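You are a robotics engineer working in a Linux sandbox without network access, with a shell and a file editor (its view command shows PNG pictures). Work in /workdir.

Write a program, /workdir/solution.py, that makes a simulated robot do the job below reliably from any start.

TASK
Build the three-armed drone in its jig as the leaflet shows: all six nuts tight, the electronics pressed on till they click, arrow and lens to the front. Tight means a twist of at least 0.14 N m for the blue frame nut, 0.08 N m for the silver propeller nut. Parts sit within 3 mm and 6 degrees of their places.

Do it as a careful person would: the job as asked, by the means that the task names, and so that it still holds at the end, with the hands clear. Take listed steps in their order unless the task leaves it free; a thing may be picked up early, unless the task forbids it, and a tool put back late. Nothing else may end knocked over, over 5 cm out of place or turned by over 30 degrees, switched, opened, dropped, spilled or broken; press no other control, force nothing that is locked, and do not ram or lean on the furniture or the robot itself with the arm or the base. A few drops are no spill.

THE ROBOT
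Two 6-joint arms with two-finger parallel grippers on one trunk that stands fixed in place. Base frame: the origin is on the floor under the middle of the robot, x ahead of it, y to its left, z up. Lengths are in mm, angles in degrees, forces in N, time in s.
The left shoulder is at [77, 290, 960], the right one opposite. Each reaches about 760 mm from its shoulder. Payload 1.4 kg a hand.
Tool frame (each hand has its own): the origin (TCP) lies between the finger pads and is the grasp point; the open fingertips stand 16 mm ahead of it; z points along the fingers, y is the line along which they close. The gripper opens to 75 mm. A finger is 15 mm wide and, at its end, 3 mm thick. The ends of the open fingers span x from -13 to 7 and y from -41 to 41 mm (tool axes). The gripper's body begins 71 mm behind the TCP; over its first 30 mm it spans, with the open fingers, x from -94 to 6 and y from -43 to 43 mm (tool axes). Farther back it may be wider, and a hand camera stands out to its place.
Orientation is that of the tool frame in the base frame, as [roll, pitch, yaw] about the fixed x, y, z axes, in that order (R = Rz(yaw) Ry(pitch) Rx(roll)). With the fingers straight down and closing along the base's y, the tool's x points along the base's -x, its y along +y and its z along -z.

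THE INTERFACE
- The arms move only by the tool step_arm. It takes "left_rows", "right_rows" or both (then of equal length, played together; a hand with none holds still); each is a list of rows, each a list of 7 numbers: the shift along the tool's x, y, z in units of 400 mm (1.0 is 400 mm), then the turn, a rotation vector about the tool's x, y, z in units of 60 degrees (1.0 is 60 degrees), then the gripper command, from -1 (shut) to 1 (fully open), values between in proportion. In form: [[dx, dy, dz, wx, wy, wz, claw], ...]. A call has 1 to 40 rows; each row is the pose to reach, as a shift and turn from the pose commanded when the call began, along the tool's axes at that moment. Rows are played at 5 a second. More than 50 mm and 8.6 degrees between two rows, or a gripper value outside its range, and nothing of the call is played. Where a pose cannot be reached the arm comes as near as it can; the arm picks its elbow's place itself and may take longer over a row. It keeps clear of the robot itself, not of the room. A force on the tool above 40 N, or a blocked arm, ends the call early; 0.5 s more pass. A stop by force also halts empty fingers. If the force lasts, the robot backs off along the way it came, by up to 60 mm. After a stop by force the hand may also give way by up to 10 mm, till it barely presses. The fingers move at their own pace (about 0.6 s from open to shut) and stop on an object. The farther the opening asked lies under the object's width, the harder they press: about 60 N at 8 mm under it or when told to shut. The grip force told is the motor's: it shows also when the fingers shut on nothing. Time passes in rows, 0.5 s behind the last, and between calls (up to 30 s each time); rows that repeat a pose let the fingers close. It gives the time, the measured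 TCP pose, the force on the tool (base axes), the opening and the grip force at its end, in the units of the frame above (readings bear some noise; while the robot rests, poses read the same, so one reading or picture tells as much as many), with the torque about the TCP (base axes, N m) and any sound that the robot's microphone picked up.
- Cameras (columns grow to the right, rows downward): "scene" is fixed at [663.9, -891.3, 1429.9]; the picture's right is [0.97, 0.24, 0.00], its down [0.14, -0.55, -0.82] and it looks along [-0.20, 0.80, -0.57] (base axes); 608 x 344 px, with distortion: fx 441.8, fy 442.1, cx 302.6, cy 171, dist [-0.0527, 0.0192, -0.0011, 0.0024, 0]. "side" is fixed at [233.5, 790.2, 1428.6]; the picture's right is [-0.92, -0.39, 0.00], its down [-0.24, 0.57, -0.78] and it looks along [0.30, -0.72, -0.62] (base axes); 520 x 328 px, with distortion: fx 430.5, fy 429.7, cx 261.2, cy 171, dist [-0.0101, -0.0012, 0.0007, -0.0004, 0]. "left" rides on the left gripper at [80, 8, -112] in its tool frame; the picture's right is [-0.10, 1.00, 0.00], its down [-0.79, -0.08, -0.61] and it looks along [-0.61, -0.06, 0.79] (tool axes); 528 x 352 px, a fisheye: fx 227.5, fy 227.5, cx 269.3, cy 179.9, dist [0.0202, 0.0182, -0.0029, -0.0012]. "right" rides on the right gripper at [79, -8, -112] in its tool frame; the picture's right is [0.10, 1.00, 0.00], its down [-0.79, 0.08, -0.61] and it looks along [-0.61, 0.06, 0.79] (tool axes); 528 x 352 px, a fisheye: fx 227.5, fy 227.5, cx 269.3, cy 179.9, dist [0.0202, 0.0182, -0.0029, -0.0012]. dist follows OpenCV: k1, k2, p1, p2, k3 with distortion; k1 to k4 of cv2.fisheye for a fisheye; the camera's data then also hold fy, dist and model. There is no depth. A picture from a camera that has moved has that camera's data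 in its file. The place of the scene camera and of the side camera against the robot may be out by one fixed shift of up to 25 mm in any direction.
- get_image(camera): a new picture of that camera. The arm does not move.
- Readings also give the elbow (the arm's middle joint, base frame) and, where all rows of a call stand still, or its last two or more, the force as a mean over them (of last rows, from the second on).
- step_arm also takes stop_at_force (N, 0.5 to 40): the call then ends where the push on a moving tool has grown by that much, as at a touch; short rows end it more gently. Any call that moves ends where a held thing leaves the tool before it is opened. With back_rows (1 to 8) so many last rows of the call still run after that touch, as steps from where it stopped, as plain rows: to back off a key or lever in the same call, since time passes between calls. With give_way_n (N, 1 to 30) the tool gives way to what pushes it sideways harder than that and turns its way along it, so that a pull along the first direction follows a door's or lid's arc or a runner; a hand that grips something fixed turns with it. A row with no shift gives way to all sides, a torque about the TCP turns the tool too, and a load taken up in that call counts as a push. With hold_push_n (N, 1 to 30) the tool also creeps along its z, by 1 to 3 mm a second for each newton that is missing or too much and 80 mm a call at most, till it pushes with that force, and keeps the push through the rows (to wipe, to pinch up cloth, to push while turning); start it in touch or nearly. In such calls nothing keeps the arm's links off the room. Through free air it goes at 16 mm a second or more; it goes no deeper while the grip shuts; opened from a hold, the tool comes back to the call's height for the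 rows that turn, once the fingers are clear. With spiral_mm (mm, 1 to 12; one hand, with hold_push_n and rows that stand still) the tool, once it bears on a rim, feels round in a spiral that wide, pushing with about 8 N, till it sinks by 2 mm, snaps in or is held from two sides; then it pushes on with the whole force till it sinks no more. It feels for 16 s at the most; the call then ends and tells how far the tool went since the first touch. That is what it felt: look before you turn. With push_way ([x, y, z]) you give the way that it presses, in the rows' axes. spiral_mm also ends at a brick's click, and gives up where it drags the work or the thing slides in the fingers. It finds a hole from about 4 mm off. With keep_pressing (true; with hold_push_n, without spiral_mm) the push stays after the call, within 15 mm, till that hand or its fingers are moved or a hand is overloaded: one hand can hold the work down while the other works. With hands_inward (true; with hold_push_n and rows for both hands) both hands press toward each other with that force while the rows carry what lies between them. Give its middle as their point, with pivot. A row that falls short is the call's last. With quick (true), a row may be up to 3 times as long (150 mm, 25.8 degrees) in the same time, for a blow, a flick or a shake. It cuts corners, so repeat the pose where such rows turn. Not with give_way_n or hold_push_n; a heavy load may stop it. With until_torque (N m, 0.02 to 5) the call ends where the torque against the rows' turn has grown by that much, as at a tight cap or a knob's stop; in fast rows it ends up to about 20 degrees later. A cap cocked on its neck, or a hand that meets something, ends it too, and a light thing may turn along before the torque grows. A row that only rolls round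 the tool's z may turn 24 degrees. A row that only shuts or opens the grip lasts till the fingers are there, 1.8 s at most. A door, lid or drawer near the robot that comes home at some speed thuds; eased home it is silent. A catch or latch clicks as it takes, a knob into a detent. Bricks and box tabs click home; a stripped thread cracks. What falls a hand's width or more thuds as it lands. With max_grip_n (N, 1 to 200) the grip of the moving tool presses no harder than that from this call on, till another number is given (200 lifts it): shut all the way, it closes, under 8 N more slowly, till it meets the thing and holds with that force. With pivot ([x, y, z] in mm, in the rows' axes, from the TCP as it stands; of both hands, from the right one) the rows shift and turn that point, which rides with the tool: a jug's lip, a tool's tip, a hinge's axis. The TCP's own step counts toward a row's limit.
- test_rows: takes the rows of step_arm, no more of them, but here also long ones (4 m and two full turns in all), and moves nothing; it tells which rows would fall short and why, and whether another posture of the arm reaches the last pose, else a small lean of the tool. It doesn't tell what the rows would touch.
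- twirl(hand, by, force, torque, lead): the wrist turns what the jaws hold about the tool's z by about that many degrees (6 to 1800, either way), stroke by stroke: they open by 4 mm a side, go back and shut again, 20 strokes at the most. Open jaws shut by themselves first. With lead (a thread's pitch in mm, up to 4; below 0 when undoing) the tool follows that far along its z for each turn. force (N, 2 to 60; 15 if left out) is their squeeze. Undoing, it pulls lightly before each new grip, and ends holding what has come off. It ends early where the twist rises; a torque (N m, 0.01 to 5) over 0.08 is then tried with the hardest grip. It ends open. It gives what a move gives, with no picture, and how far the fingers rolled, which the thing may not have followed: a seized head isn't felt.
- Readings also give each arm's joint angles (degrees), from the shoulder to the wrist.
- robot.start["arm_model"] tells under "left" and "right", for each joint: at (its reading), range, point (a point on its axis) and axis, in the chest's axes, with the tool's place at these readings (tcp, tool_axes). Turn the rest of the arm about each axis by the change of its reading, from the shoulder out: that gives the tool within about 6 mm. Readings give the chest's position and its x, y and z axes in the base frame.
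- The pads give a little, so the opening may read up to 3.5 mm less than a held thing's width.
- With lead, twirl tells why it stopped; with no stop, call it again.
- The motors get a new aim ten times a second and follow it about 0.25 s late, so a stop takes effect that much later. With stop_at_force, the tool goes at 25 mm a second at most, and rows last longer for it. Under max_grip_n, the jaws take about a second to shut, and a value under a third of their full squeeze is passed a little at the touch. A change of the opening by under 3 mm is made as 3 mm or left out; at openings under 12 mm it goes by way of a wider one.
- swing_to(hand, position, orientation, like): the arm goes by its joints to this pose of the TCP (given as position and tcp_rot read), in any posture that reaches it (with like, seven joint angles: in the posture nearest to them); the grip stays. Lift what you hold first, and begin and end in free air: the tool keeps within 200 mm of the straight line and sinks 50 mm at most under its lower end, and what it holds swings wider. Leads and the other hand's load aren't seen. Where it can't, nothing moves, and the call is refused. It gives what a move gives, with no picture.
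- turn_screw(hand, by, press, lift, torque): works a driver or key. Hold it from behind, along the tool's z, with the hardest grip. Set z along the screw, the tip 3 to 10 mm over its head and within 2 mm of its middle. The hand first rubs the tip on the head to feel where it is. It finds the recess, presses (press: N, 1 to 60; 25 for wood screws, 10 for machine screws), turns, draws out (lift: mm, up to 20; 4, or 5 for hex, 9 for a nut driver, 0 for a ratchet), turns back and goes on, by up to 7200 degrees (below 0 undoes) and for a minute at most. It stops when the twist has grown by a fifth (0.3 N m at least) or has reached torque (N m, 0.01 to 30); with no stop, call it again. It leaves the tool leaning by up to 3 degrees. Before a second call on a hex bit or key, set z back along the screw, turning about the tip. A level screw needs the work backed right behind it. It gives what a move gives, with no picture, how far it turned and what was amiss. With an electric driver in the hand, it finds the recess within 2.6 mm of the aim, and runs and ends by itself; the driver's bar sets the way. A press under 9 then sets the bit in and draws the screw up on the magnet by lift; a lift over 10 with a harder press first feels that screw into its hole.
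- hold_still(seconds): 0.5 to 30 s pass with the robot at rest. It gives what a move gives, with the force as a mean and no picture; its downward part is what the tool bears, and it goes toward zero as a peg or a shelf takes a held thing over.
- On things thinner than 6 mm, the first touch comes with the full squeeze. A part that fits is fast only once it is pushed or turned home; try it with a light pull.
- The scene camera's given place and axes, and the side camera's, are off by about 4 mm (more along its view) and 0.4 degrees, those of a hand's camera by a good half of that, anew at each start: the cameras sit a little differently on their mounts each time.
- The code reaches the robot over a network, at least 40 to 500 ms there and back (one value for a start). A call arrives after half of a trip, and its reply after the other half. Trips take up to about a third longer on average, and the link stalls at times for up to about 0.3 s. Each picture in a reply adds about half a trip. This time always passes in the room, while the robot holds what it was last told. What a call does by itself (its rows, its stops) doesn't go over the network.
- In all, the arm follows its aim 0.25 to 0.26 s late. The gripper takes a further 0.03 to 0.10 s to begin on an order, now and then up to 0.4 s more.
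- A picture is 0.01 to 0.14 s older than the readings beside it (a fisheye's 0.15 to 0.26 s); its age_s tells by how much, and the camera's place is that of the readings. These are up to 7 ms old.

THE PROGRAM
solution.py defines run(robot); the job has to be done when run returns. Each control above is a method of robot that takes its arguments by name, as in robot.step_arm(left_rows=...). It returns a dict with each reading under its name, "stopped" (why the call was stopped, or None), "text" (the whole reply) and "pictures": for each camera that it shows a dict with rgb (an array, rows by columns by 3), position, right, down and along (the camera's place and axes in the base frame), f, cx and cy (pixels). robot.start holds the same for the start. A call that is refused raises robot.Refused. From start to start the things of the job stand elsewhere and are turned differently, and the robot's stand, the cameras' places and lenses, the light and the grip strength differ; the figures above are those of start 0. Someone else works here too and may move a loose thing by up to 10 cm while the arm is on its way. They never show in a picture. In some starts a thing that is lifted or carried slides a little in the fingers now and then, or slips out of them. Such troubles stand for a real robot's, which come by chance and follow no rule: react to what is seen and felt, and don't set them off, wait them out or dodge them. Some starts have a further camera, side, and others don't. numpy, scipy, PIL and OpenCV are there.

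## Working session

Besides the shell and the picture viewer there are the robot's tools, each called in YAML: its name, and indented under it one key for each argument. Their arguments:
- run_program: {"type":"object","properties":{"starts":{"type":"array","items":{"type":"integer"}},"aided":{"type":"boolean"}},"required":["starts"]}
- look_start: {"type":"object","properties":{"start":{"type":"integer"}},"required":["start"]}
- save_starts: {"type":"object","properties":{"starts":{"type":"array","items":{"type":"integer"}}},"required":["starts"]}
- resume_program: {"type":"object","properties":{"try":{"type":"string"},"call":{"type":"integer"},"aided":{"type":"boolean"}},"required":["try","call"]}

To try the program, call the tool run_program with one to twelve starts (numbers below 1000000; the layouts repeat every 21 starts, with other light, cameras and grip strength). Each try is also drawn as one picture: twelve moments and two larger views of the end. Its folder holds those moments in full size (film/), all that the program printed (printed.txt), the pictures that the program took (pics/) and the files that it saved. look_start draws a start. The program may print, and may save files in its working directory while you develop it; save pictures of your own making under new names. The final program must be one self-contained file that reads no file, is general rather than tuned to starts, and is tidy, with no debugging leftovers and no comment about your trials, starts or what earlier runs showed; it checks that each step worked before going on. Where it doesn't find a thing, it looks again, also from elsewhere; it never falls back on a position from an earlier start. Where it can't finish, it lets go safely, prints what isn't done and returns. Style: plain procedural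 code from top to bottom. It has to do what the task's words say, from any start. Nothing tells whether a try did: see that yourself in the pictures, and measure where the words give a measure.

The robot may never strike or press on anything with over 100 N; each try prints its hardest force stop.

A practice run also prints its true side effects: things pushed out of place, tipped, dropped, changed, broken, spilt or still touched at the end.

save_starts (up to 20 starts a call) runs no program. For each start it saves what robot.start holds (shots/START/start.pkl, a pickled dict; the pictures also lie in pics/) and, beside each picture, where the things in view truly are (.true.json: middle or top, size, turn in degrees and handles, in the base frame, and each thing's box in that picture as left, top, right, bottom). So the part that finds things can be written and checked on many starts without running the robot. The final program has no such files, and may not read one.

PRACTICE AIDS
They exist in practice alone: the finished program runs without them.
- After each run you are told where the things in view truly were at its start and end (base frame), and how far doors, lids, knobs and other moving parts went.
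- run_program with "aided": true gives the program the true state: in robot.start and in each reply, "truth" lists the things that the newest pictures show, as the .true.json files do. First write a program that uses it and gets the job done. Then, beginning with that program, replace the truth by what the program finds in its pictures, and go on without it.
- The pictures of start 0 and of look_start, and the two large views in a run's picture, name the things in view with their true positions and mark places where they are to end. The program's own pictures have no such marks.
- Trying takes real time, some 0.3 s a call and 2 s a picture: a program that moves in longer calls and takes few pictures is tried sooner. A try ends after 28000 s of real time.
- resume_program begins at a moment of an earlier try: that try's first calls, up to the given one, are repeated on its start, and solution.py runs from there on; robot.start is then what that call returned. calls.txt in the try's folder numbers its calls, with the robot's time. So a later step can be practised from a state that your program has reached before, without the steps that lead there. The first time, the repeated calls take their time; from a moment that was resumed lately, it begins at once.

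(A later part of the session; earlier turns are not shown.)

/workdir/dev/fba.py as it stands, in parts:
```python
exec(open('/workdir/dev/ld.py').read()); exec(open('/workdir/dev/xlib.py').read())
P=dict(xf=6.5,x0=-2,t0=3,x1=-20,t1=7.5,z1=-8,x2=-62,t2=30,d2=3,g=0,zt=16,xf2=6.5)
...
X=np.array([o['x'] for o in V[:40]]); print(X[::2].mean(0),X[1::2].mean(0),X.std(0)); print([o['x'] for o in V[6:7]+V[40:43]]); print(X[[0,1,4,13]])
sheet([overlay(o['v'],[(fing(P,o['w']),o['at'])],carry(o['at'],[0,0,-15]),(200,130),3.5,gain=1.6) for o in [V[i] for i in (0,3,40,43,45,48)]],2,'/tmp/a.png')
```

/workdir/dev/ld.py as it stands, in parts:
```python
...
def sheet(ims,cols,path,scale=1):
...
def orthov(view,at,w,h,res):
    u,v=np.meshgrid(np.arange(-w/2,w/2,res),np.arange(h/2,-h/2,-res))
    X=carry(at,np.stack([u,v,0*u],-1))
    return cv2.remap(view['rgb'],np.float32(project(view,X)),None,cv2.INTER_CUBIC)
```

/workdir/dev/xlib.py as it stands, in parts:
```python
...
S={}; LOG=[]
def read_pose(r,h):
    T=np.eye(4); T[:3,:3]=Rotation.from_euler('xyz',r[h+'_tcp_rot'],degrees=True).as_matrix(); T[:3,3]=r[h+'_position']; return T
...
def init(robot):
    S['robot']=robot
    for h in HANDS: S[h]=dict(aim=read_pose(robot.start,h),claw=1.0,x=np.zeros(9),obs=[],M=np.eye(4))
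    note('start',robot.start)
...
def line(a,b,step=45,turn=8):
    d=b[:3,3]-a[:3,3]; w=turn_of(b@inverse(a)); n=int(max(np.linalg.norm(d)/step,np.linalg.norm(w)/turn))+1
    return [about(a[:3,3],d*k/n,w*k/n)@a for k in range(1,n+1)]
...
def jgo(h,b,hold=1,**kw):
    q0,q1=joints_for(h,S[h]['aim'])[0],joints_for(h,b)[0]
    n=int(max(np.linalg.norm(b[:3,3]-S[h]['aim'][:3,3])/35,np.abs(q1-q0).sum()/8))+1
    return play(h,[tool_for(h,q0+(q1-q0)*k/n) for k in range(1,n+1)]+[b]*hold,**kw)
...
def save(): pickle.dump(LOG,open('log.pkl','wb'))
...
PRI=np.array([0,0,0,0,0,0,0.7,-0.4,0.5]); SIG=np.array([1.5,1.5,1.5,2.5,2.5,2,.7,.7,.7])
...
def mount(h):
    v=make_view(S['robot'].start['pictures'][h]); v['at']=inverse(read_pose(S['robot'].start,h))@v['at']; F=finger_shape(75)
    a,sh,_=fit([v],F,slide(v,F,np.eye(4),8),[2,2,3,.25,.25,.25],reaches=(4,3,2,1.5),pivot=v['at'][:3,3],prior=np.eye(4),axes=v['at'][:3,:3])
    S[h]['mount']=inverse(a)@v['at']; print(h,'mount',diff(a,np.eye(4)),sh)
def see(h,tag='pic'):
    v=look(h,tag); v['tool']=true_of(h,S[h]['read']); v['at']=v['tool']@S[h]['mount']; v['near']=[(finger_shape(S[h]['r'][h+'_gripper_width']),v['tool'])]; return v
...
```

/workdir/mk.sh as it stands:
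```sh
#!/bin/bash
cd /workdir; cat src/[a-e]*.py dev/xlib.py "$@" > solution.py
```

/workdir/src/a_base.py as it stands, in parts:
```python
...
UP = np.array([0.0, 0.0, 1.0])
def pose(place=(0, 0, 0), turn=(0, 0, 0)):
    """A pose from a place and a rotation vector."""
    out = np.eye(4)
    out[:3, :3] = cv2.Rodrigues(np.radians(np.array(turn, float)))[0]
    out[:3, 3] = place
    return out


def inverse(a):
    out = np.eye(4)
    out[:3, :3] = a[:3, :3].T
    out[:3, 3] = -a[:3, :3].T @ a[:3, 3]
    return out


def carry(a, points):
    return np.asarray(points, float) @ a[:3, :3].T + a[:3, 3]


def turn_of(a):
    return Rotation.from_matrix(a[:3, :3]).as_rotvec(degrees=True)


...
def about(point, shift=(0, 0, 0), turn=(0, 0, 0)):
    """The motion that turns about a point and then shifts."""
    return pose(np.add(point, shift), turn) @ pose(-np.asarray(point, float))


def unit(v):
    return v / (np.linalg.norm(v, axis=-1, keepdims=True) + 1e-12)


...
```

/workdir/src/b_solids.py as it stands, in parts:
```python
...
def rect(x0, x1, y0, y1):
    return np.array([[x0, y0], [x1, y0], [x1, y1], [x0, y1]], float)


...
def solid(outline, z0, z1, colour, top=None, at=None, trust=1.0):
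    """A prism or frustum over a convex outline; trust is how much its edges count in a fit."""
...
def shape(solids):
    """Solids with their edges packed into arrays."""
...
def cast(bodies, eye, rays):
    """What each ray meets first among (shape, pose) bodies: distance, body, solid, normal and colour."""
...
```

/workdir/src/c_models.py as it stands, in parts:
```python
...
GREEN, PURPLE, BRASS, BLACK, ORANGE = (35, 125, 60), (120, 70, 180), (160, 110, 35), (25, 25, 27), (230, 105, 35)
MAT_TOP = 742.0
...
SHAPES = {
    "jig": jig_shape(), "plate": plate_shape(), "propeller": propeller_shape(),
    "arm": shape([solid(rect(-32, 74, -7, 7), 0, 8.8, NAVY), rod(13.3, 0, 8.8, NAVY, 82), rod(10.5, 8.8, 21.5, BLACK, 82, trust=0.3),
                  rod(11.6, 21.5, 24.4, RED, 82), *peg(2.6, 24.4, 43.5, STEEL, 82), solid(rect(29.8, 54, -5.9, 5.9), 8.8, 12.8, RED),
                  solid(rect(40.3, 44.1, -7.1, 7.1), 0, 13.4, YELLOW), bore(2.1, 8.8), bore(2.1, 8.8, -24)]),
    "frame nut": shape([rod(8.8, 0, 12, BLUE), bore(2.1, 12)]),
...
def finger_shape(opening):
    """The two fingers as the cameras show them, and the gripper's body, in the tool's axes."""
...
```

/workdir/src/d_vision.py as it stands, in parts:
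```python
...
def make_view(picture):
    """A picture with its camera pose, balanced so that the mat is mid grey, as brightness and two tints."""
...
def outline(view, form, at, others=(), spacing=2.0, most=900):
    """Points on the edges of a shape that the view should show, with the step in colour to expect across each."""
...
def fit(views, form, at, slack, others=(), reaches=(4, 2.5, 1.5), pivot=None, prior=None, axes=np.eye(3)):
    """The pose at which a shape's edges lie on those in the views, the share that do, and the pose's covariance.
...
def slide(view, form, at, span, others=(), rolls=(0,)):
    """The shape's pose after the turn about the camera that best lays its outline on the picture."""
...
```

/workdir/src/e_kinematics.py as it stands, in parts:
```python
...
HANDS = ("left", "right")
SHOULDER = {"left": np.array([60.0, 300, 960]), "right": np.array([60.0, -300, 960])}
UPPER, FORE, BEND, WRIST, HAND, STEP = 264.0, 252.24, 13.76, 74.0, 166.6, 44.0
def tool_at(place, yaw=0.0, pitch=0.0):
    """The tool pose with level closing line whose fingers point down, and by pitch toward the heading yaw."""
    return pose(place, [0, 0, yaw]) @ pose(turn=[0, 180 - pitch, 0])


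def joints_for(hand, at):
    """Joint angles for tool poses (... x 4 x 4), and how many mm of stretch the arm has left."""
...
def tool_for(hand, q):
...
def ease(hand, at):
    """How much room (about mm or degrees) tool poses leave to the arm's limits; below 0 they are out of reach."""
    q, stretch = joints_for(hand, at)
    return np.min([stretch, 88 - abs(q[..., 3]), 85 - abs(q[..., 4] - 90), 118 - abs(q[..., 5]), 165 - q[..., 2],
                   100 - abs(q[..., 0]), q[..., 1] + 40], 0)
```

run_program:
  starts: [0,5]

```text
start 0: the program ran to its end; ended at 520 s after 138 calls; force stops 0; side effects: none; picture: runs/008_start0/film.png
truly, at the start (base frame, mm): motor arm middle [349.0, -254.0, 764.0], turned -105.0 degrees; orange propeller middle [556.0, -216.0, 746.0], turned 111.0 degrees; motor arm middle [423.0, -230.0, 764.0], turned -88.0 degrees; orange propeller middle [608.0, -314.0, 746.0], turned -2.0 degrees; motor arm middle [469.0, -222.0, 764.0], turned -90.0 degrees; orange propeller middle [489.0, -362.0, 744.0], turned -12.0 degrees; upper frame plate middle [711.0, 297.0, 760.0], turned -105.0 degrees; blue frame nut middle [425.0, 155.0, 748.0], turned -6.0 degrees; blue frame nut middle [338.0, 118.0, 748.0], turned -95.0 degrees; blue frame nut middle [363.0, 173.0, 748.0], turned -94.0 degrees; silver propeller nut middle [536.0, -98.0, 751.0], turned -99.0 degrees; silver propeller nut middle [568.0, -138.0, 751.0], turned 36.0 degrees; silver propeller nut middle [678.0, 97.0, 751.0], turned 160.0 degrees; flight controller middle [410.0, 349.0, 749.0], turned 18.0 degrees; flight battery middle [443.0, 225.0, 751.0], turned -77.0 degrees; nose camera middle [348.0, -105.0, 752.0], turned 141.0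 degrees
truly, at the end (base frame, mm): motor arm middle [349.0, -254.0, 764.0], turned -105.0 degrees; orange propeller middle [556.0, -216.0, 746.0], turned 111.0 degrees; motor arm middle [423.0, -230.0, 764.0], turned -88.0 degrees; orange propeller middle [608.0, -314.0, 746.0], turned -2.0 degrees; motor arm middle [469.0, -222.0, 764.0], turned -90.0 degrees; orange propeller middle [489.0, -362.0, 744.0], turned -12.0 degrees; upper frame plate middle [711.0, 297.0, 760.0], turned -105.0 degrees; blue frame nut middle [425.0, 155.0, 748.0], turned -6.0 degrees; blue frame nut middle [338.0, 118.0, 748.0], turned -95.0 degrees; blue frame nut middle [363.0, 173.0, 748.0], turned -94.0 degrees; silver propeller nut middle [536.0, -98.0, 751.0], turned -99.0 degrees; silver propeller nut middle [568.0, -138.0, 751.0], turned 36.0 degrees; silver propeller nut middle [678.0, 97.0, 751.0], turned 160.0 degrees; flight controller middle [410.0, 349.0, 749.0], turned 18.0 degrees; flight battery middle [443.0, 225.0, 751.0], turned -77.0 degrees; nose camera middle [348.0, -105.0, 752.0], turned 141.0 degrees
hold [-1.7 -0.5  0.1 -1.7 -0.4  0.1 -1.6 -0.4  0.1 -1.6 -0.4  0.1]
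plain     [-0.44 -0.09 -1.16] [0.94 0.97 2.69] [-0.03  0.04  0.22 -0.22  0.11 -0.15] [0.08 0.4  0.25 0.25 0.03 0.11]
above     [-0.01  0.26  3.06] [0.48 0.69 0.89] [-0.01 -0.32 -0.1   0.24  0.1  -0.18] [0.08 0.11 0.24 0.17 0.02 0.11]
aboveslow [-0.04  0.61  3.34] [0.57 0.65 0.56] [ 0.02 -0.31 -0.18  0.32  0.12 -0.07] [0.08 0.11 0.23 0.1  0.03 0.07]
sh2,10,1  [-0.57  0.   -0.73] [0.9  0.43 1.28] [-0.    0.02  0.15 -0.09  0.08 -0.14] [0.09 0.14 0.29 0.21 0.04 0.15]
sh3,20,1  [-0.27  0.31 -0.35] [0.45 0.57 0.57] [ 0.05  0.08 -0.07  0.06 -0.02 -0.01] [0.07 0.08 0.19 0.19 0.04 0.14]
sh2,10,2  [-0.4  -0.05 -0.69] [0.69 0.59 1.63] [ 0.01  0.17 -0.17  0.17  0.01 -0.17] [0.07 0.14 0.34 0.24 0.12 0.12]
sh3,16,2  [-0.01  0.02 -0.48] [0.74 0.43 1.01] [ 0.01  0.13 -0.14  0.09 -0.03 -0.05] [0.05 0.1  0.34 0.24 0.03 0.1 ]
spiral    [-0.38  0.56 -0.86] [3.19 2.43 4.18] [ 0.08  0.41 -0.56  0.45 -0.02 -0.12] [0.08 0.53 1.82 1.04 0.05 0.2 ]
hold [-2.2 -0.9  1.3 -2.2 -0.9  1.3 -2.2 -0.9  1.3 -2.2 -0.9  1.3]
plain     [-2.32 -0.4  -0.99] [1.68 1.17 5.49] [ 0.   -0.13  0.25  0.38  0.2   0.28] [0.1  0.63 0.61 0.41 0.08 0.14]
above     [-1.29  0.39  3.43] [0.82 0.57 0.79] [ 0.07 -0.26 -0.37  0.83  0.04  0.11] [0.1  0.17 0.39 0.23 0.14 0.12]
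aboveslow [-2.15 -0.46  1.69] [0.49 0.64 1.23] [ 0.05 -0.4   0.22  0.54  0.05  0.03] [0.07 0.11 0.23 0.14 0.16 0.1 ]
sh2,10,1  [-2.72 -0.76 -2.78] [0.66 0.44 1.66] [0.03 0.02 0.29 0.37 0.08 0.1 ] [0.07 0.22 0.29 0.25 0.13 0.06]
sh3,20,1  [-2.87 -0.87 -3.01] [0.75 0.75 2.13] [0.04 0.04 0.28 0.41 0.06 0.05] [0.05 0.16 0.36 0.21 0.12 0.06]
sh2,10,2  [-2.78 -0.88 -3.31] [0.41 0.56 1.27] [0.03 0.01 0.44 0.24 0.08 0.11] [0.07 0.25 0.26 0.15 0.1  0.1 ]
sh3,16,2  [-2.23 -0.45 -1.93] [0.56 0.23 1.63] [0.04 0.06 0.07 0.45 0.09 0.07] [0.04 0.24 0.38 0.27 0.11 0.07]
spiral    [-2.28 -0.71 -3.11] [0.77 0.4  1.57] [ 0.02  0.27 -0.15  0.63  0.08  0.07] [0.03 0.1  0.15 0.08 0.05 0.03]

start 5: the program ran to its end; ended at 528 s after 138 calls; force stops 0; side effects: none; picture: runs/008_start5/film.png
truly, at the start (base frame, mm): motor arm middle [341.0, -192.0, 764.0], turned -95.0 degrees; orange propeller middle [698.0, -22.0, 746.0], turned 149.0 degrees; motor arm middle [427.0, -256.0, 764.0], turned -86.0 degrees; orange propeller middle [556.0, -315.0, 746.0], turned -118.0 degrees; motor arm middle [484.0, -236.0, 764.0], turned 93.0 degrees; orange propeller middle [665.0, -188.0, 746.0], turned 4.0 degrees; upper frame plate middle [402.0, 331.0, 766.0], turned -23.0 degrees; blue frame nut middle [371.0, 153.0, 748.0], turned -96.0 degrees; blue frame nut middle [330.0, 96.0, 748.0], turned -170.0 degrees; blue frame nut middle [359.0, 51.0, 748.0], turned -85.0 degrees; silver propeller nut middle [577.0, -60.0, 751.0], turned -7.0 degrees; silver propeller nut middle [574.0, -105.0, 751.0], turned -117.0 degrees; silver propeller nut middle [661.0, 49.0, 751.0], turned -81.0 degrees; flight controller middle [328.0, -66.0, 749.0], turned -177.0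 degrees; flight battery middle [678.0, 121.0, 751.0], turned 168.0 degrees; nose camera middle [410.0, -151.0, 752.0], turned 77.0 degrees
truly, at the end (base frame, mm): motor arm middle [341.0, -192.0, 764.0], turned -95.0 degrees; orange propeller middle [698.0, -22.0, 746.0], turned 149.0 degrees; motor arm middle [427.0, -256.0, 764.0], turned -86.0 degrees; orange propeller middle [556.0, -315.0, 746.0], turned -118.0 degrees; motor arm middle [484.0, -236.0, 764.0], turned 93.0 degrees; orange propeller middle [665.0, -188.0, 746.0], turned 4.0 degrees; upper frame plate middle [402.0, 331.0, 766.0], turned -23.0 degrees; blue frame nut middle [371.0, 153.0, 748.0], turned -96.0 degrees; blue frame nut middle [330.0, 96.0, 748.0], turned -170.0 degrees; blue frame nut middle [359.0, 51.0, 748.0], turned -85.0 degrees; silver propeller nut middle [577.0, -60.0, 751.0], turned -7.0 degrees; silver propeller nut middle [574.0, -105.0, 751.0], turned -117.0 degrees; silver propeller nut middle [661.0, 49.0, 751.0], turned -81.0 degrees; flight controller middle [328.0, -66.0, 749.0], turned -177.0 degrees; flight battery middle [678.0, 121.0, 751.0], turned 168.0 degrees; nose camera middle [410.0, -151.0, 752.0], turned 77.0 degrees
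hold [ 0.1 -1.1  0.7  0.1 -1.1  0.7  0.1 -1.1  0.7  0.1 -1.   0.6]
plain     [ 0.05 -0.69 -1.45] [0.72 0.86 2.66] [-0.15  0.37 -0.32  0.23  0.18 -0.4 ] [0.1  0.42 0.25 0.24 0.04 0.11]
above     [ 0.52 -0.2   2.78] [0.58 0.66 1.25] [-0.13 -0.03 -0.56  0.58  0.19 -0.41] [0.08 0.11 0.18 0.12 0.02 0.1 ]
aboveslow [ 0.44 -0.04  3.53] [0.36 0.54 0.28] [-0.1  -0.28 -0.27  0.38  0.19 -0.19] [0.06 0.11 0.15 0.07 0.03 0.1 ]
sh2,10,1  [-0.42 -0.47 -1.21] [0.68 0.38 1.  ] [-0.03  0.06  0.16 -0.1   0.01 -0.08] [0.07 0.13 0.25 0.17 0.09 0.11]
sh3,20,1  [-0.12 -0.32 -1.05] [0.58 0.35 0.83] [-0.04  0.12  0.02 -0.03  0.03 -0.04] [0.05 0.12 0.29 0.23 0.06 0.13]
sh2,10,2  [ 0.18 -0.46 -1.2 ] [0.53 0.72 1.27] [-0.08  0.21 -0.1   0.03  0.04 -0.08] [0.07 0.08 0.29 0.19 0.07 0.12]
sh3,16,2  [-0.56 -0.63 -2.01] [0.69 0.41 1.32] [-0.05  0.15  0.19 -0.14  0.02 -0.07] [0.05 0.11 0.22 0.15 0.07 0.05]
spiral    [0.05 0.67 0.15] [2.77 2.01 3.71] [ 0.05  0.32 -0.62  0.47  0.03 -0.12] [0.12 0.47 1.66 1.01 0.06 0.1 ]
hold [-1.9 -0.7  0.3 -1.9 -0.6  0.3 -1.9 -0.6  0.2 -1.9 -0.6  0.2]
plain     [-2.19  0.51 -2.94] [0.97 1.26 4.28] [ 0.1   0.38 -0.34  0.61  0.12  0.17] [0.1  0.49 0.34 0.25 0.1  0.12]
above     [-1.16  1.61  0.56] [0.81 1.14 2.28] [ 0.16  0.38 -1.04  1.03  0.02  0.18] [0.14 0.25 0.34 0.23 0.15 0.16]
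aboveslow [-1.4   1.34  1.22] [0.76 0.65 1.79] [ 0.15  0.23 -0.89  1.03  0.06  0.11] [0.09 0.11 0.33 0.21 0.15 0.14]
sh2,10,1  [-1.34  0.47 -3.04] [0.71 0.48 1.99] [ 0.08  0.42 -0.33  0.37  0.02  0.18] [0.03 0.08 0.38 0.24 0.06 0.06]
sh3,20,1  [-2.2   0.82 -3.95] [0.62 0.59 2.  ] [ 0.14  0.41 -0.15  0.32  0.07  0.08] [0.05 0.13 0.29 0.19 0.06 0.04]
sh2,10,2  [-1.77  0.63 -3.21] [0.63 0.28 2.01] [ 0.1   0.39 -0.26  0.39  0.07  0.17] [0.05 0.18 0.43 0.34 0.09 0.06]
sh3,16,2  [-1.52  0.64 -2.93] [0.51 0.44 2.26] [ 0.1   0.42 -0.36  0.43  0.02  0.16] [0.03 0.28 0.37 0.26 0.08 0.05]
spiral    [-2.3   0.6  -4.12] [0.62 0.7  2.07] [ 0.15  0.57 -0.5   0.68 -0.03  0.16] [0.05 0.09 0.27 0.17 0.04 0.05]
```

```bash
cd /workdir && cat > dev/x4.py <<'E'
def run(robot):
    init(robot)
    try:
        for h in HANDS: mount(h); S[h]['x']=PRI.copy()
        jgo('right',tool_at([300,-300,980],0,0))
        for k,(T,c) in enumerate(((tool_at([400,120,850],0,30),1),(tool_at([400,120,850],0,30),-1),(tool_at([380,120,850],-90,0),1),(tool_at([380,120,850],60,0),0))):
            jgo('left',T,claw=c)
            for U in (tool_at([330,-130,960],90,75),tool_at([330,-130,900],90,70)):
                if ease('right',U)>0:
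                    jgo('right',U); see('right','grip')
                else: print('no',joints_for('right',U))
            for cam in ('scene','side'):
                r=robot.get_image(camera=cam); LOG.append(('fixed',dict(S['last'],pictures=r['pictures']),None))
    finally: save()
E
./mk.sh dev/x4.py; python - <<'E'
exec(open('/workdir/dev/ld.py').read())
for U in (tool_at([330,-130,960],90,75),tool_at([330,-130,900],90,70),tool_at([330,-100,960],60,80)): print(joints_for('right',U),ease('right',U))
E
```

```text
(array([  4.33447665,   0.50667735, 128.39059769,  35.35089026,
       164.40011786, -73.67725304]), np.float64(237.28669003334653)) 10.599882139633337
(array([  6.02475562,   6.59524314, 134.45582176,  22.86295244,
       159.14789583, -72.85074097]), np.float64(260.6350814719252)) 15.852104166279275
(array([ 18.59622764, -18.48677146, 161.96397389, -40.24822745,
       130.64072168,  -8.70505422]), np.float64(374.3769332507809)) 3.036026109795131
```

run_program:
  starts: [3]
  aided: true

```text
start 3: the program ran to its end; ended at 43 s after 29 calls; force stops 0; side effects: none; picture: runs/009_start3/film.png
truly, at the start (base frame, mm): motor arm middle [335.0, -224.0, 764.0], turned -88.0 degrees; orange propeller middle [489.0, -358.0, 745.0], turned -110.0 degrees; motor arm middle [419.0, -246.0, 764.0], turned -86.0 degrees; orange propeller middle [652.0, -270.0, 746.0], turned -66.0 degrees; motor arm middle [469.0, -222.0, 764.0], turned -90.0 degrees; orange propeller middle [391.0, -100.0, 746.0], turned -134.0 degrees; upper frame plate middle [355.0, 324.0, 766.0], turned -15.0 degrees; blue frame nut middle [411.0, 132.0, 748.0], turned -89.0 degrees; blue frame nut middle [344.0, 15.0, 748.0], turned 42.0 degrees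; blue frame nut middle [341.0, 52.0, 748.0], turned -90.0 degrees; silver propeller nut middle [538.0, -106.0, 751.0], turned -80.0 degrees; silver propeller nut middle [604.0, -106.0, 751.0], turned -88.0 degrees; silver propeller nut middle [514.0, -149.0, 751.0], turned -123.0 degrees; flight controller middle [688.0, 1.0, 749.0], turned -163.0 degrees; flight battery middle [664.0, 129.0, 751.0], turned -146.0 degrees; nose camera middle [584.0, 150.0, 752.0], turned -84.0 degrees
truly, at the end (base frame, mm): motor arm middle [335.0, -224.0, 764.0], turned -88.0 degrees; orange propeller middle [489.0, -358.0, 745.0], turned -110.0 degrees; motor arm middle [419.0, -246.0, 764.0], turned -86.0 degrees; orange propeller middle [652.0, -270.0, 746.0], turned -66.0 degrees; motor arm middle [469.0, -222.0, 764.0], turned -90.0 degrees; orange propeller middle [391.0, -100.0, 746.0], turned -134.0 degrees; upper frame plate middle [355.0, 324.0, 766.0], turned -15.0 degrees; blue frame nut middle [411.0, 132.0, 748.0], turned -89.0 degrees; blue frame nut middle [344.0, 15.0, 748.0], turned 42.0 degrees; blue frame nut middle [341.0, 52.0, 748.0], turned -90.0 degrees; silver propeller nut middle [538.0, -106.0, 751.0], turned -80.0 degrees; silver propeller nut middle [604.0, -106.0, 751.0], turned -88.0 degrees; silver propeller nut middle [514.0, -149.0, 751.0], turned -123.0 degrees; flight controller middle [688.0, 1.0, 749.0], turned -163.0 degrees; flight battery middle [664.0, 129.0, 751.0], turned -146.0 degrees; nose camera middle [584.0, 150.0, 752.0], turned -84.0 degrees
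left mount [-1.28 -0.57  0.38 -0.03  0.08  0.04] 0.6728835208641133
right mount [-2.68 -2.01  2.    0.07  0.06  0.01] 0.665383595239023
```

```bash
cd /workdir && cat > /tmp/t.py <<'E'
exec(open('/workdir/dev/ld.py').read()); exec(open('/workdir/dev/xlib.py').read())
L=pickle.load(open('runs/009_start3/log.pkl','rb'))
ims=[]
fx=[r for t,r,a in L if t=='fixed']; gr=[r for t,r,a in L if t=='grip']
def grid(v,T,plane):
    # rectified onto a tool plane
    A=T@(pose(turn=[90,0,0]) if plane=='xz' else pose(turn=[90,0,0])@pose(turn=[0,90,0]))@pose([0,-120,0])
    im=np.clip(255*(np.clip(orthov(v,A,300,300,0.5),0,255)/255)**0.6,0,255).astype(np.uint8).copy()
    for x in range(-150,151,50):
        cv2.line(im,((x+150)*2,0),((x+150)*2,600),(0,255,0)); cv2.putText(im,str(x),((x+150)*2+2,24),0,0.45,(255,0,0),1)
    for z in range(-250,31,50):
        u=(30-z)*2; cv2.line(im,(0,u),(600,u),(0,255,0)); cv2.putText(im,str(z),(2,u-3),0,0.45,(255,0,0),1)
    return im
for i,pl in ((0,'xz'),(4,'yz')): ims.append(grid(make_view(gr[i]['pictures']['right']),read_pose(gr[i],'left') if 'left_position' in gr[i] else None,pl))
for i,pl in ((0,'xz'),(1,'xz'),(4,'yz'),(5,'yz')):
    r=fx[i]; ims.append(grid(make_view(list(r['pictures'].values())[0]),read_pose(r,'left'),pl))
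sheet(ims,3,'/tmp/a.png',0.9)
E
python /tmp/t.py
```

```text
(no output)
```

View /tmp/a.png

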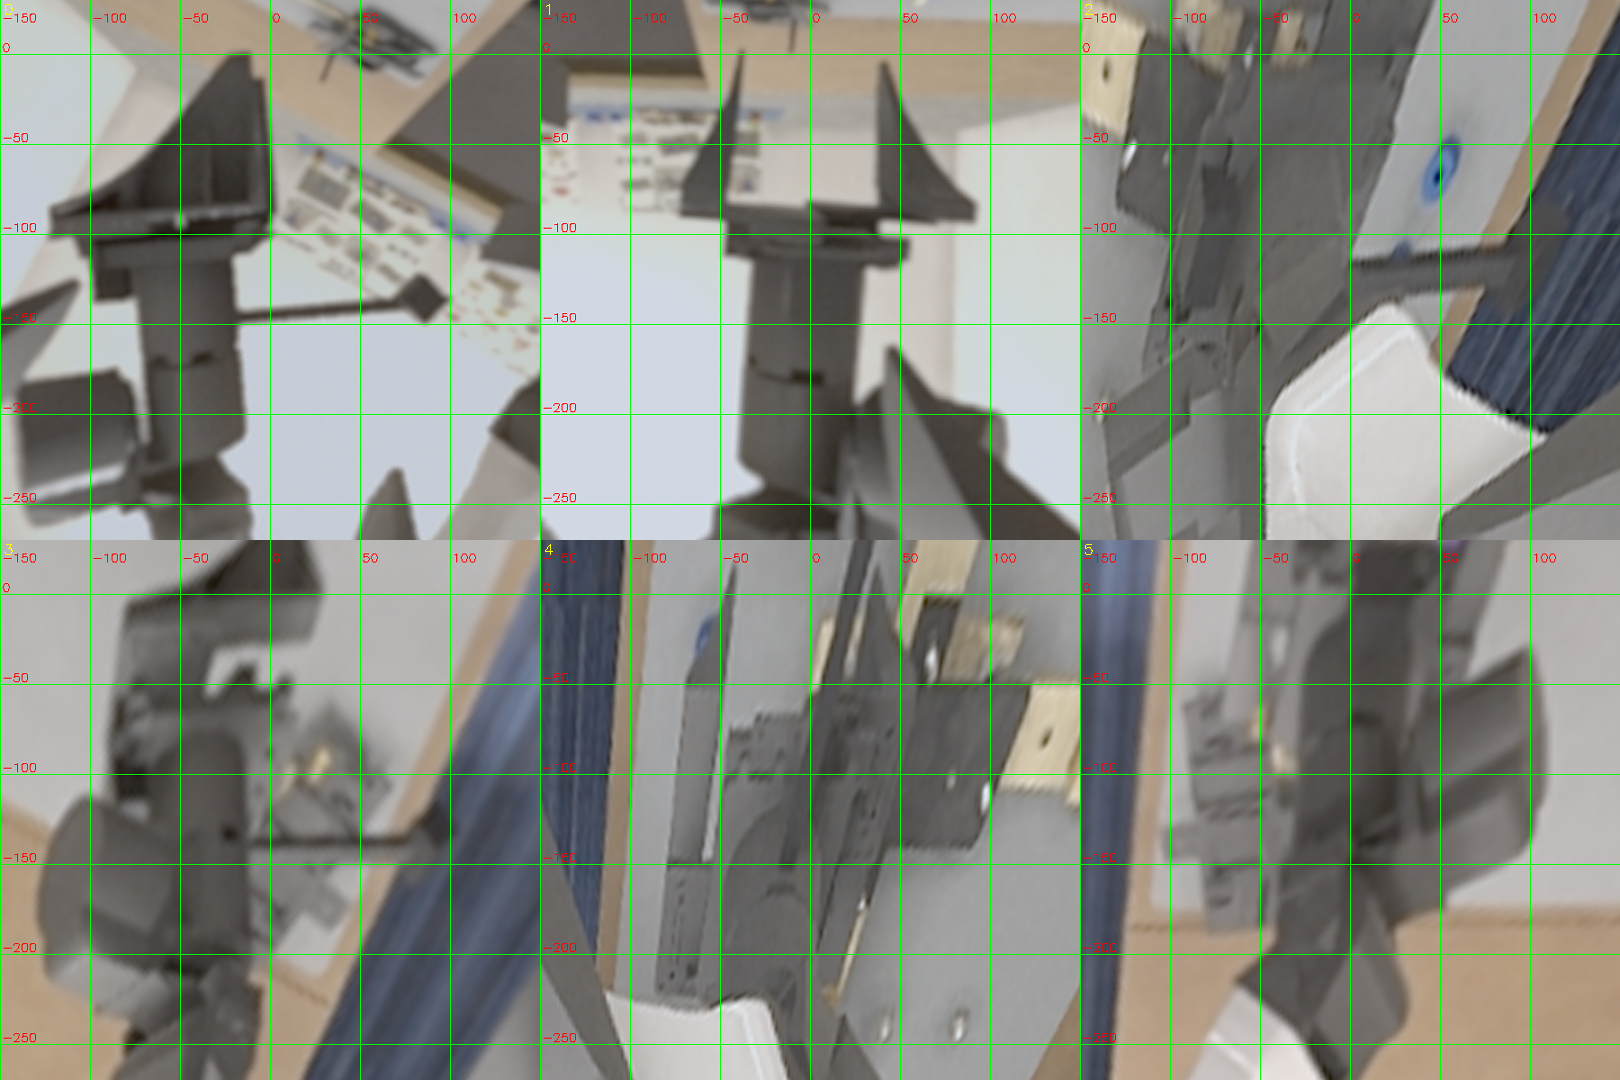

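```bash
cd /workdir && cat > src/f_motion.py <<'E'

# ---------------------------------------------------------------- moving and looking with a hand
# The readings differ from the true pose by joint offsets and sag. These are learnt from pictures of the jig.

OFFSETS = np.array([0, 0, 0, 0, 0, 0, 0.7, -0.4, 0.5])
OFFSETS_SPREAD = np.array([1.5, 1.5, 1.5, 2.5, 2.5, 2, 0.7, 0.7, 0.7])
PLAY = np.array([0.15, 0.12, 0.15, 0.25, 0.25, 0.3])


def gap(a, b):
    """Shift and turn from pose b to pose a."""
    return np.r_[a[:3, 3] - b[:3, 3], turn_of(a @ inverse(b))]


def raised(at, height):
    return pose([0, 0, height]) @ at


def take_readings(job, reply):
    for hand in HANDS:
        if hand + "_position" in reply:
            read = pose(reply[hand + "_position"])
            read[:3, :3] = Rotation.from_euler("xyz", reply[hand + "_tcp_rot"], degrees=True).as_matrix()
            job[hand].update(read=read, width=reply[hand + "_gripper_width"], force=np.array(reply[hand + "_ft_force"]),
                             torque=np.array(reply[hand + "_wrist_torque"]))


def joint_errors(q, offsets):
    wrist = 0.5 * np.sin(np.radians(q[1] + q[2] + q[3]))
    elbow = 0.63 * np.sin(np.radians(q[1] + q[2] - BEND)) + wrist
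    return offsets[:6] + np.r_[0, offsets[6:] * [0.66 * np.sin(np.radians(q[1])) + elbow, elbow, 2 * wrist], 0, 0]


def true_pose(job, hand, read=None, offsets=None):
    read = job[hand]["read"] if read is None else read
    q = joints_for(hand, read)[0]
    errors = joint_errors(q, job[hand]["offsets"] if offsets is None else offsets)
    return tool_for(hand, q + errors) @ inverse(tool_for(hand, q)) @ read


def wish(job, hand):
    """The true pose that the present command stands for."""
    return true_pose(job, hand, job[hand]["aim"])


def command_for(job, hand, at):
    q = read = joints_for(hand, at)[0]
    for _ in range(2):
        read = q - joint_errors(read, job[hand]["offsets"])
    return tool_for(hand, read)


def line(a, b, step=40.0, turn=7.0):
    """Poses in a straight line from a (left out) to b."""
    way = gap(b, a)
    n = int(max(np.linalg.norm(way[:3]) / step, np.linalg.norm(way[3:]) / turn)) + 1
    return [about(a[:3, 3], way[:3] * k / n, way[3:] * k / n) @ a for k in range(1, n + 1)]


def move(job, hand, poses, opening=None, **options):
    """Plays true tool poses as rows. Tells whether all were played; the replies' text is kept in job["heard"]."""
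    arm = job[hand]
    arm["opening"] = arm["opening"] if opening is None else opening
    aims = [arm["aim"]]
    for at in poses:
        aims += line(aims[-1], command_for(job, hand, at), 48, 8.3)
    for first in range(1, len(aims), 40):
        steps = [inverse(arm["aim"]) @ aim for aim in aims[first:first + 40]]
        rows = [np.r_[s[:3, 3] / 400, turn_of(s) / 60, np.clip(arm["opening"] / 37.5 - 1, -1, 1)].tolist() for s in steps]
        reply = job["robot"].step_arm(**{hand + "_rows": rows}, **options)
        take_readings(job, reply)
        job["heard"] += reply["text"]
        if reply["stopped"] or any("out of reach" in name for name in reply):
            arm["aim"] = arm["read"]
            return False
        arm["aim"] = arm["aim"] @ steps[-1]
    return True


def slide_to(job, hand, at, step=40.0, rest=0, **options):
    return move(job, hand, line(wish(job, hand), at, step) + [at] * rest, **options)


def set_opening(job, hand, opening, **options):
    move(job, hand, [wish(job, hand)] * 3, opening, **options)


def find_mount(job, hand, picture):
    """The camera's pose on its hand, corrected by where the picture shows the fingers."""
    view, fingers = make_view(picture), finger_shape(job[hand]["width"])
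    view["at"] = inverse(job[hand]["read"]) @ view["at"]
    at, share, _ = fit([view], fingers, slide(view, fingers, np.eye(4), 8), [2, 2, 3, 0.25, 0.25, 0.25], reaches=(4, 3, 2, 1.5),
                       pivot=view["at"][:3, 3], prior=np.eye(4), axes=view["at"][:3, :3])
    return inverse(at) @ view["at"] if share > 0.4 else view["at"]


def place_view(job, view, tool):
    arm = job[view["hand"]]
    view.update(tool=tool, at=tool @ arm["mount"], near=[(finger_shape(view["width"]), tool)])


def snap(job, hand, picture=None):
    """A picture of a hand's camera, placed by the readings."""
    view = make_view(picture or job["robot"].get_image(camera=hand)["pictures"][hand])
    view.update(hand=hand, read=job[hand]["read"], width=job[hand]["width"], anchored=False)
    place_view(job, view, true_pose(job, hand))
    return view


def bodies(job, *left_out, near=None, radius=260):
    """Shapes and poses of the jig and of the parts that stand somewhere."""
    out = [(SHAPES[p["kind"]], p["at"]) for p in job["parts"] if p["state"] in ("loose", "fitted")
           and not any(p is q for q in left_out) and (near is None or np.linalg.norm(p["at"][:3, 3] - near) < radius)]
    return [(SHAPES["jig"], job["jig"])] + out


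def carried(job, view):
    part = job[view["hand"]]["held"]
    return [(SHAPES[part["kind"]], view["tool"] @ part["grip"])] if part else []


def rates_of(function, x):
    base = function(x)
    return np.array([gap(function(x + 0.01 * d), base) / 0.01 for d in np.eye(len(x))]).T


def joint_play(job, view):
    rates = rates_of(lambda q: tool_for(view["hand"], q), joints_for(view["hand"], view["read"])[0]) * PLAY
    return rates @ rates.T + np.diag([0.3, 0.3, 0.3, 0.03, 0.03, 0.03])


def sight_jig(job, view, wide=False):
    """The tool pose at which the jig lies on a picture and its covariance, or None."""
    form, at, others = SHAPES["jig"], job["jig"], bodies(job, near=job["jig"][:3, 3])[1:] + carried(job, view)
    if len(outline(view, form, at, others)["edge"]) < 90:
        return None
    start = slide(view, form, at, *((36, others, (-5, -2.5, 0, 2.5, 5)) if wide else (8, others)))
    found, share, cov = fit([view], form, start, [12, 12, 12, 5, 5, 5] if wide else [2, 2, 2, 0.7, 0.7, 0.7], others,
                            (8, 6, 4, 3, 2, 1.5) if wide else (4, 3, 2, 1.5), view["tool"][:3, 3], at)
    return (at @ inverse(found) @ view["tool"], 6 * cov) if share > 0.5 else None


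def observe(job, hand, learn=True):
    """A picture of a hand's camera, placed by the jig where it shows; that also refines the hand's offsets."""
    view, arm = snap(job, hand), job[hand]
    sighted = sight_jig(job, view)
    if sighted:
        if learn:
            rates = rates_of(lambda x: true_pose(job, hand, offsets=x), arm["offsets"])
            doubt = arm["doubt"] + np.diag(np.square(0.05 * OFFSETS_SPREAD))
            gain = doubt @ rates.T @ np.linalg.inv(rates @ doubt @ rates.T + sighted[1] + joint_play(job, view))
            arm.update(offsets=arm["offsets"] + gain @ gap(sighted[0], view["tool"]), doubt=doubt - gain @ rates @ doubt)
        place_view(job, view, sighted[0])
        view["anchored"] = True
    return view
E
cat > src/h_planning.py <<'E'

# ---------------------------------------------------------------- room for the hand, ways and grasps

# Where a part may be pinched: point, width, headings of the hand in the part's axes, and a handicap.
ANY, SQUARE, ALONG, ACROSS = range(0, 360, 15), (0, 90, 180, 270), (0, 180), (90, 270)
PINCHES = {
    "arm": [((18, 0, 6), 14, ALONG, 0), ((42, 0, 7), 14, ALONG, 1), ((-10, 0, 6), 14, ALONG, 4), ((60, 0, 6), 14, ALONG, 3),
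            ((82, 0, 19), 23.5, ANY, 6)],
    "plate": [((-42, 0, 4), 60, ALONG, 0), ((-30, 0, 4), 60, ALONG, 0), ((38, 0, 3), 60, ALONG, 3), ((-70, 0, 3), 60, ALONG, 5),
              ((62, 0, 3), 60, ALONG, 5), ((38, -19, 22), 4, ANY, 4)],
    "frame nut": [((0, 0, 7), 18, ANY, 0)],
    "battery": [((0, 0, 12), 28, ACROSS, 0), ((0, 0, 12), 54, ALONG, 1), ((0, 14, 12), 28, ACROSS, 3), ((0, -14, 12), 28, ACROSS, 3)],
    "controller": [((0, 0, 10), 34, SQUARE, 0)],
    "camera": [((0, 0, 13), 19, ALONG, 0)],
    "receiver": [((0, 0, 10), 18, ALONG, 0), ((0, 0, 10), 14, ACROSS, 0)],
    "antenna": [((0, 0, 43), 14.6, ANY, 0), ((0, 0, 24), 3.6, ANY, 2)],
    "GPS": [((0, 0, 13), 25.4, ANY, 0)],
    "propeller": [((0, 0, 5.5), 15, ALONG, 0)],
    "propeller nut": [((0, 0, 7), 16.4, ANY, 0)],
}
SYMMETRY = {"frame nut": 24, "battery": 2, "receiver": 2, "antenna": 24, "GPS": 24, "propeller": 2, "propeller nut": 24}


def skin(form, spacing=3.0):
    """Points on the edges and the upper faces of a shape."""
    if "skin" not in form:
        count = np.ceil(np.linalg.norm(form["b"] - form["a"], axis=1) / spacing).astype(int)
        points = [np.linspace(a, b, n + 1) for a, b, n in zip(form["a"], form["b"], count)]
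        low, high = form["a"].min(0), form["a"].max(0)
        floor = np.mgrid[low[0]:high[0]:spacing, low[1]:high[1]:spacing, 0:1].reshape(3, -1).T
        rays = unit(floor - 1e5 * UP)
        far = cast([(form, np.eye(4))], 1e5 * UP, rays)[0]
        points = np.concatenate(points + [1e5 * UP + rays[far < np.inf] * far[far < np.inf, None]])
        form["skin"] = points[np.unique(np.round(points / 1.5), axis=0, return_index=True)[1]]
    return form["skin"]


def obstacles(job, *left_out):
    return np.concatenate([carry(at, skin(form)) for form, at in bodies(job, *left_out)] + [job["clutter"]])


def hand_solids(width, opening):
    """The half of the hand at positive y, with the room that a finger sweeps between a width and an opening."""
    a, b = width / 2, opening / 2
    waist = rect(-25, 7, a, b + 7.5)
    return [solid(waist, -11, 16, BLACK, rect(-4.5, 7, a, b + 3)), solid(rect(-78, 7, a + 2, b + 36), -71, -11, BLACK, waist),
            solid(rect(-108, 10, -1, max(50, b + 42)), -100, -64, BLACK), solid(rect(-140, -10, -1, 40), -250, -100, BLACK),
            solid(rect(-15, 88, -1, 18), -130, -118, BLACK),
            solid(rect(-11, 11, -1, 26), -22, 2, BLACK, at=pose([80, 0, -112], [0, -37.6, 0]))]


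def room(tools, points, width, opening):
    """For each tool pose, how far the hand stays from the points, and its lowest height over the mat."""
    solids, out = hand_solids(width, opening), np.full(len(tools), 15.0)
    corners = np.concatenate([s["v"] for s in solids])
    corners = np.r_[corners, corners * [1, -1, 1]]
    lowest = (tools[:, 2, :3] @ corners.T).min(1) + tools[:, 2, 3]
    for k, tool in enumerate(tools):
        near = points[(points[:, 2] > lowest[k] - 15) & (np.abs(points[:, :2] - tool[:2, 3]).max(1) < 190)]
        local = (near - tool[:3, 3]) @ tool[:3, :3]
        local[:, 1] = np.abs(local[:, 1])
        for s in solids:
            close = local[np.abs(local - s["middle"]).max(1) < s["radius"] + 8]
            out[k] = (close @ s["normals"].T - s["offsets"]).max(1).min(initial=out[k])
    return out, lowest - MAT_TOP


def grasps(kind):
    """All ways to hold a part: the tool's pose in the part's axes, the width, a merit, and a group of alike ones."""
    form = SHAPES[kind]
    if "grasps" not in form:
        found, period = [], 360 // SYMMETRY.get(kind, 1)
        for k, (point, width, yaws, handicap) in enumerate(PINCHES[kind]):
            for yaw in yaws:
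                for pitch in (*range(-180, -50, 15), *range(-50, 30, 10), *range(30, 56, 4), *range(60, 180, 15)):
                    for depth in (2.5, 4.5, 7.5):
                        tool = tool_at(point, yaw, pitch) @ pose([-1.2 - 3 * np.sin(np.radians(pitch)), 0, depth - 16])
                        merit = 0.7 * depth - handicap - 0.06 * abs(pitch - 15)
                        found.append(dict(tool=tool, width=width, merit=merit, group=(k, yaw % period, pitch, depth)))
        form["grasps"] = [g for g in found if room(g["tool"][None], skin(form), g["width"] + 3, g["width"] + 3)[0][0] > 0.4]
    return form["grasps"]


def rate_grasps(hand, kind, at, points, extra, hover):
    """For each grasp of a part at a pose, how good it is for reach and room; -inf where it will not do."""
    tools = at @ np.array([g["tool"] for g in grasps(kind)])
    reach = np.minimum(ease(hand, tools), ease(hand, raised(tools, hover)))
    level = (np.abs(tools[:, 2, 1]) < 0.3) & (tools[:, 2, 2] < -0.5)
    rating = np.full(len(tools), -np.inf)
    for k in np.flatnonzero((reach > 4) & level):
        width = grasps(kind)[k]["width"]
        free, low = room(np.array([tools[k], raised(tools[k], 12)]), points, width, min(width + extra, 75))
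        if free.min() > 0.3 and low[0] > at[2, 3] - MAT_TOP - 20 and low[0] > -2.5:
            rating[k] = 6 * np.log(min(free.min(), 6) / 6 + 0.1) + 4 * np.log(min(reach[k], 30) / 30) + 2 * min(low[0] - 1.5, 0)
    return rating


def height_map(job):
    """The greatest height within about 14 mm of each place of a 4 mm grid."""
    heights, points = np.full((300, 400), MAT_TOP, np.float32), obstacles(job)
    np.maximum.at(heights, map_cells(points), points[:, 2])
    return cv2.dilate(heights, cv2.getStructuringElement(cv2.MORPH_ELLIPSE, (9, 9)))


def map_cells(points):
    return tuple(np.clip((points[..., k] + shift) / 4, 0, last).astype(int) for k, shift, last in ((0, 100, 299), (1, 800, 399)))


def within_reach(hand, at):
    inward = unit((SHOULDER[hand] - at[:3, 3]) * [1, 1, 0])
    return next((a for a in (pose(inward * d) @ at for d in range(0, 120, 3)) if ease(hand, a) > 3), at)


def travel(job, hand, goal, opening=None):
    """Takes a hand up, over everything that is known, and down to a pose."""
    start, part, heights = wish(job, hand), job[hand]["held"], height_map(job)
    solids = hand_solids(0, max(job[hand]["width"], opening or 0))
    hull = np.concatenate([np.linspace(s["v"][a], s["v"][b], 7) for s in solids for a, b in s["edges"][:, :2]])
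    hull = np.concatenate([hull, hull * [1, -1, 1]] + ([carry(part["grip"], skin(SHAPES[part["kind"]])[::3])] if part else []))
    for level in np.arange(min(start[2, 3], goal[2, 3]), 1000, 10):
        ends = [within_reach(hand, raised(at, max(level - at[2, 3], 0))) for at in (start, goal)]
        a, b = (joints_for(hand, at)[0] for at in ends)
        count = int(max(np.linalg.norm(gap(*ends)[:3]) / 28, np.linalg.norm(gap(*ends)[3:]) / 6, np.abs(b - a).max() / 6)) + 2
        way = [tool_for(hand, q) for q in np.linspace(a, b, count)]
        points = np.array([carry(at, hull) for at in way])
        if (points[..., 2] - heights[map_cells(points)]).min() > 10:
            break
    rise = line(start, ends[0], 12) + [ends[0]] if np.linalg.norm(gap(start, ends[0])[:3]) > 3 else []
    if rise and opening is not None:
        move(job, hand, rise)
        rise = []
    fall = [ends[1]] + line(ends[1], goal, 12) if np.linalg.norm(gap(goal, ends[1])[:3]) > 3 else []
    return move(job, hand, rise + way[1:] + fall + [goal], opening)


def park(job, hand):
    side = np.sign(SHOULDER[hand][1])
    home = tool_at([290, 420 * side, 960], 25 * side, 15)
    if np.linalg.norm(gap(home, wish(job, hand))[:3]) > 30:
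        travel(job, hand, home)


def other(hand):
    return HANDS[hand == "left"]
E
cat > /tmp/t.py <<'E'
exec(open('/workdir/dev/ld.py').read())
import time
for k in PINCHES:
    t=time.time(); g=grasps(k); print(k,len(skin(SHAPES[k])),len(g),round(time.time()-t,2),sorted(set(x['group'][0] for x in g)))
print(len(skin(SHAPES['jig'])))
E
python /tmp/t.py
```

```text
arm 826 2058 3.45 [0, 1, 2, 3, 4]
plate 2646 2157 5.39 [0, 1, 2, 3, 4, 5]
frame nut 149 2304 2.01 [0]
battery 308 768 0.75 [0, 1, 2, 3]
controller 264 384 0.36 [0]
camera 190 192 0.17 [0]
receiver 80 384 0.33 [0, 1]
antenna 276 2664 4.23 [0, 1]
GPS 252 2304 2.1 [0]
propeller 314 192 0.18 [0]
propeller nut 178 2304 2.03 [0]
4396
```

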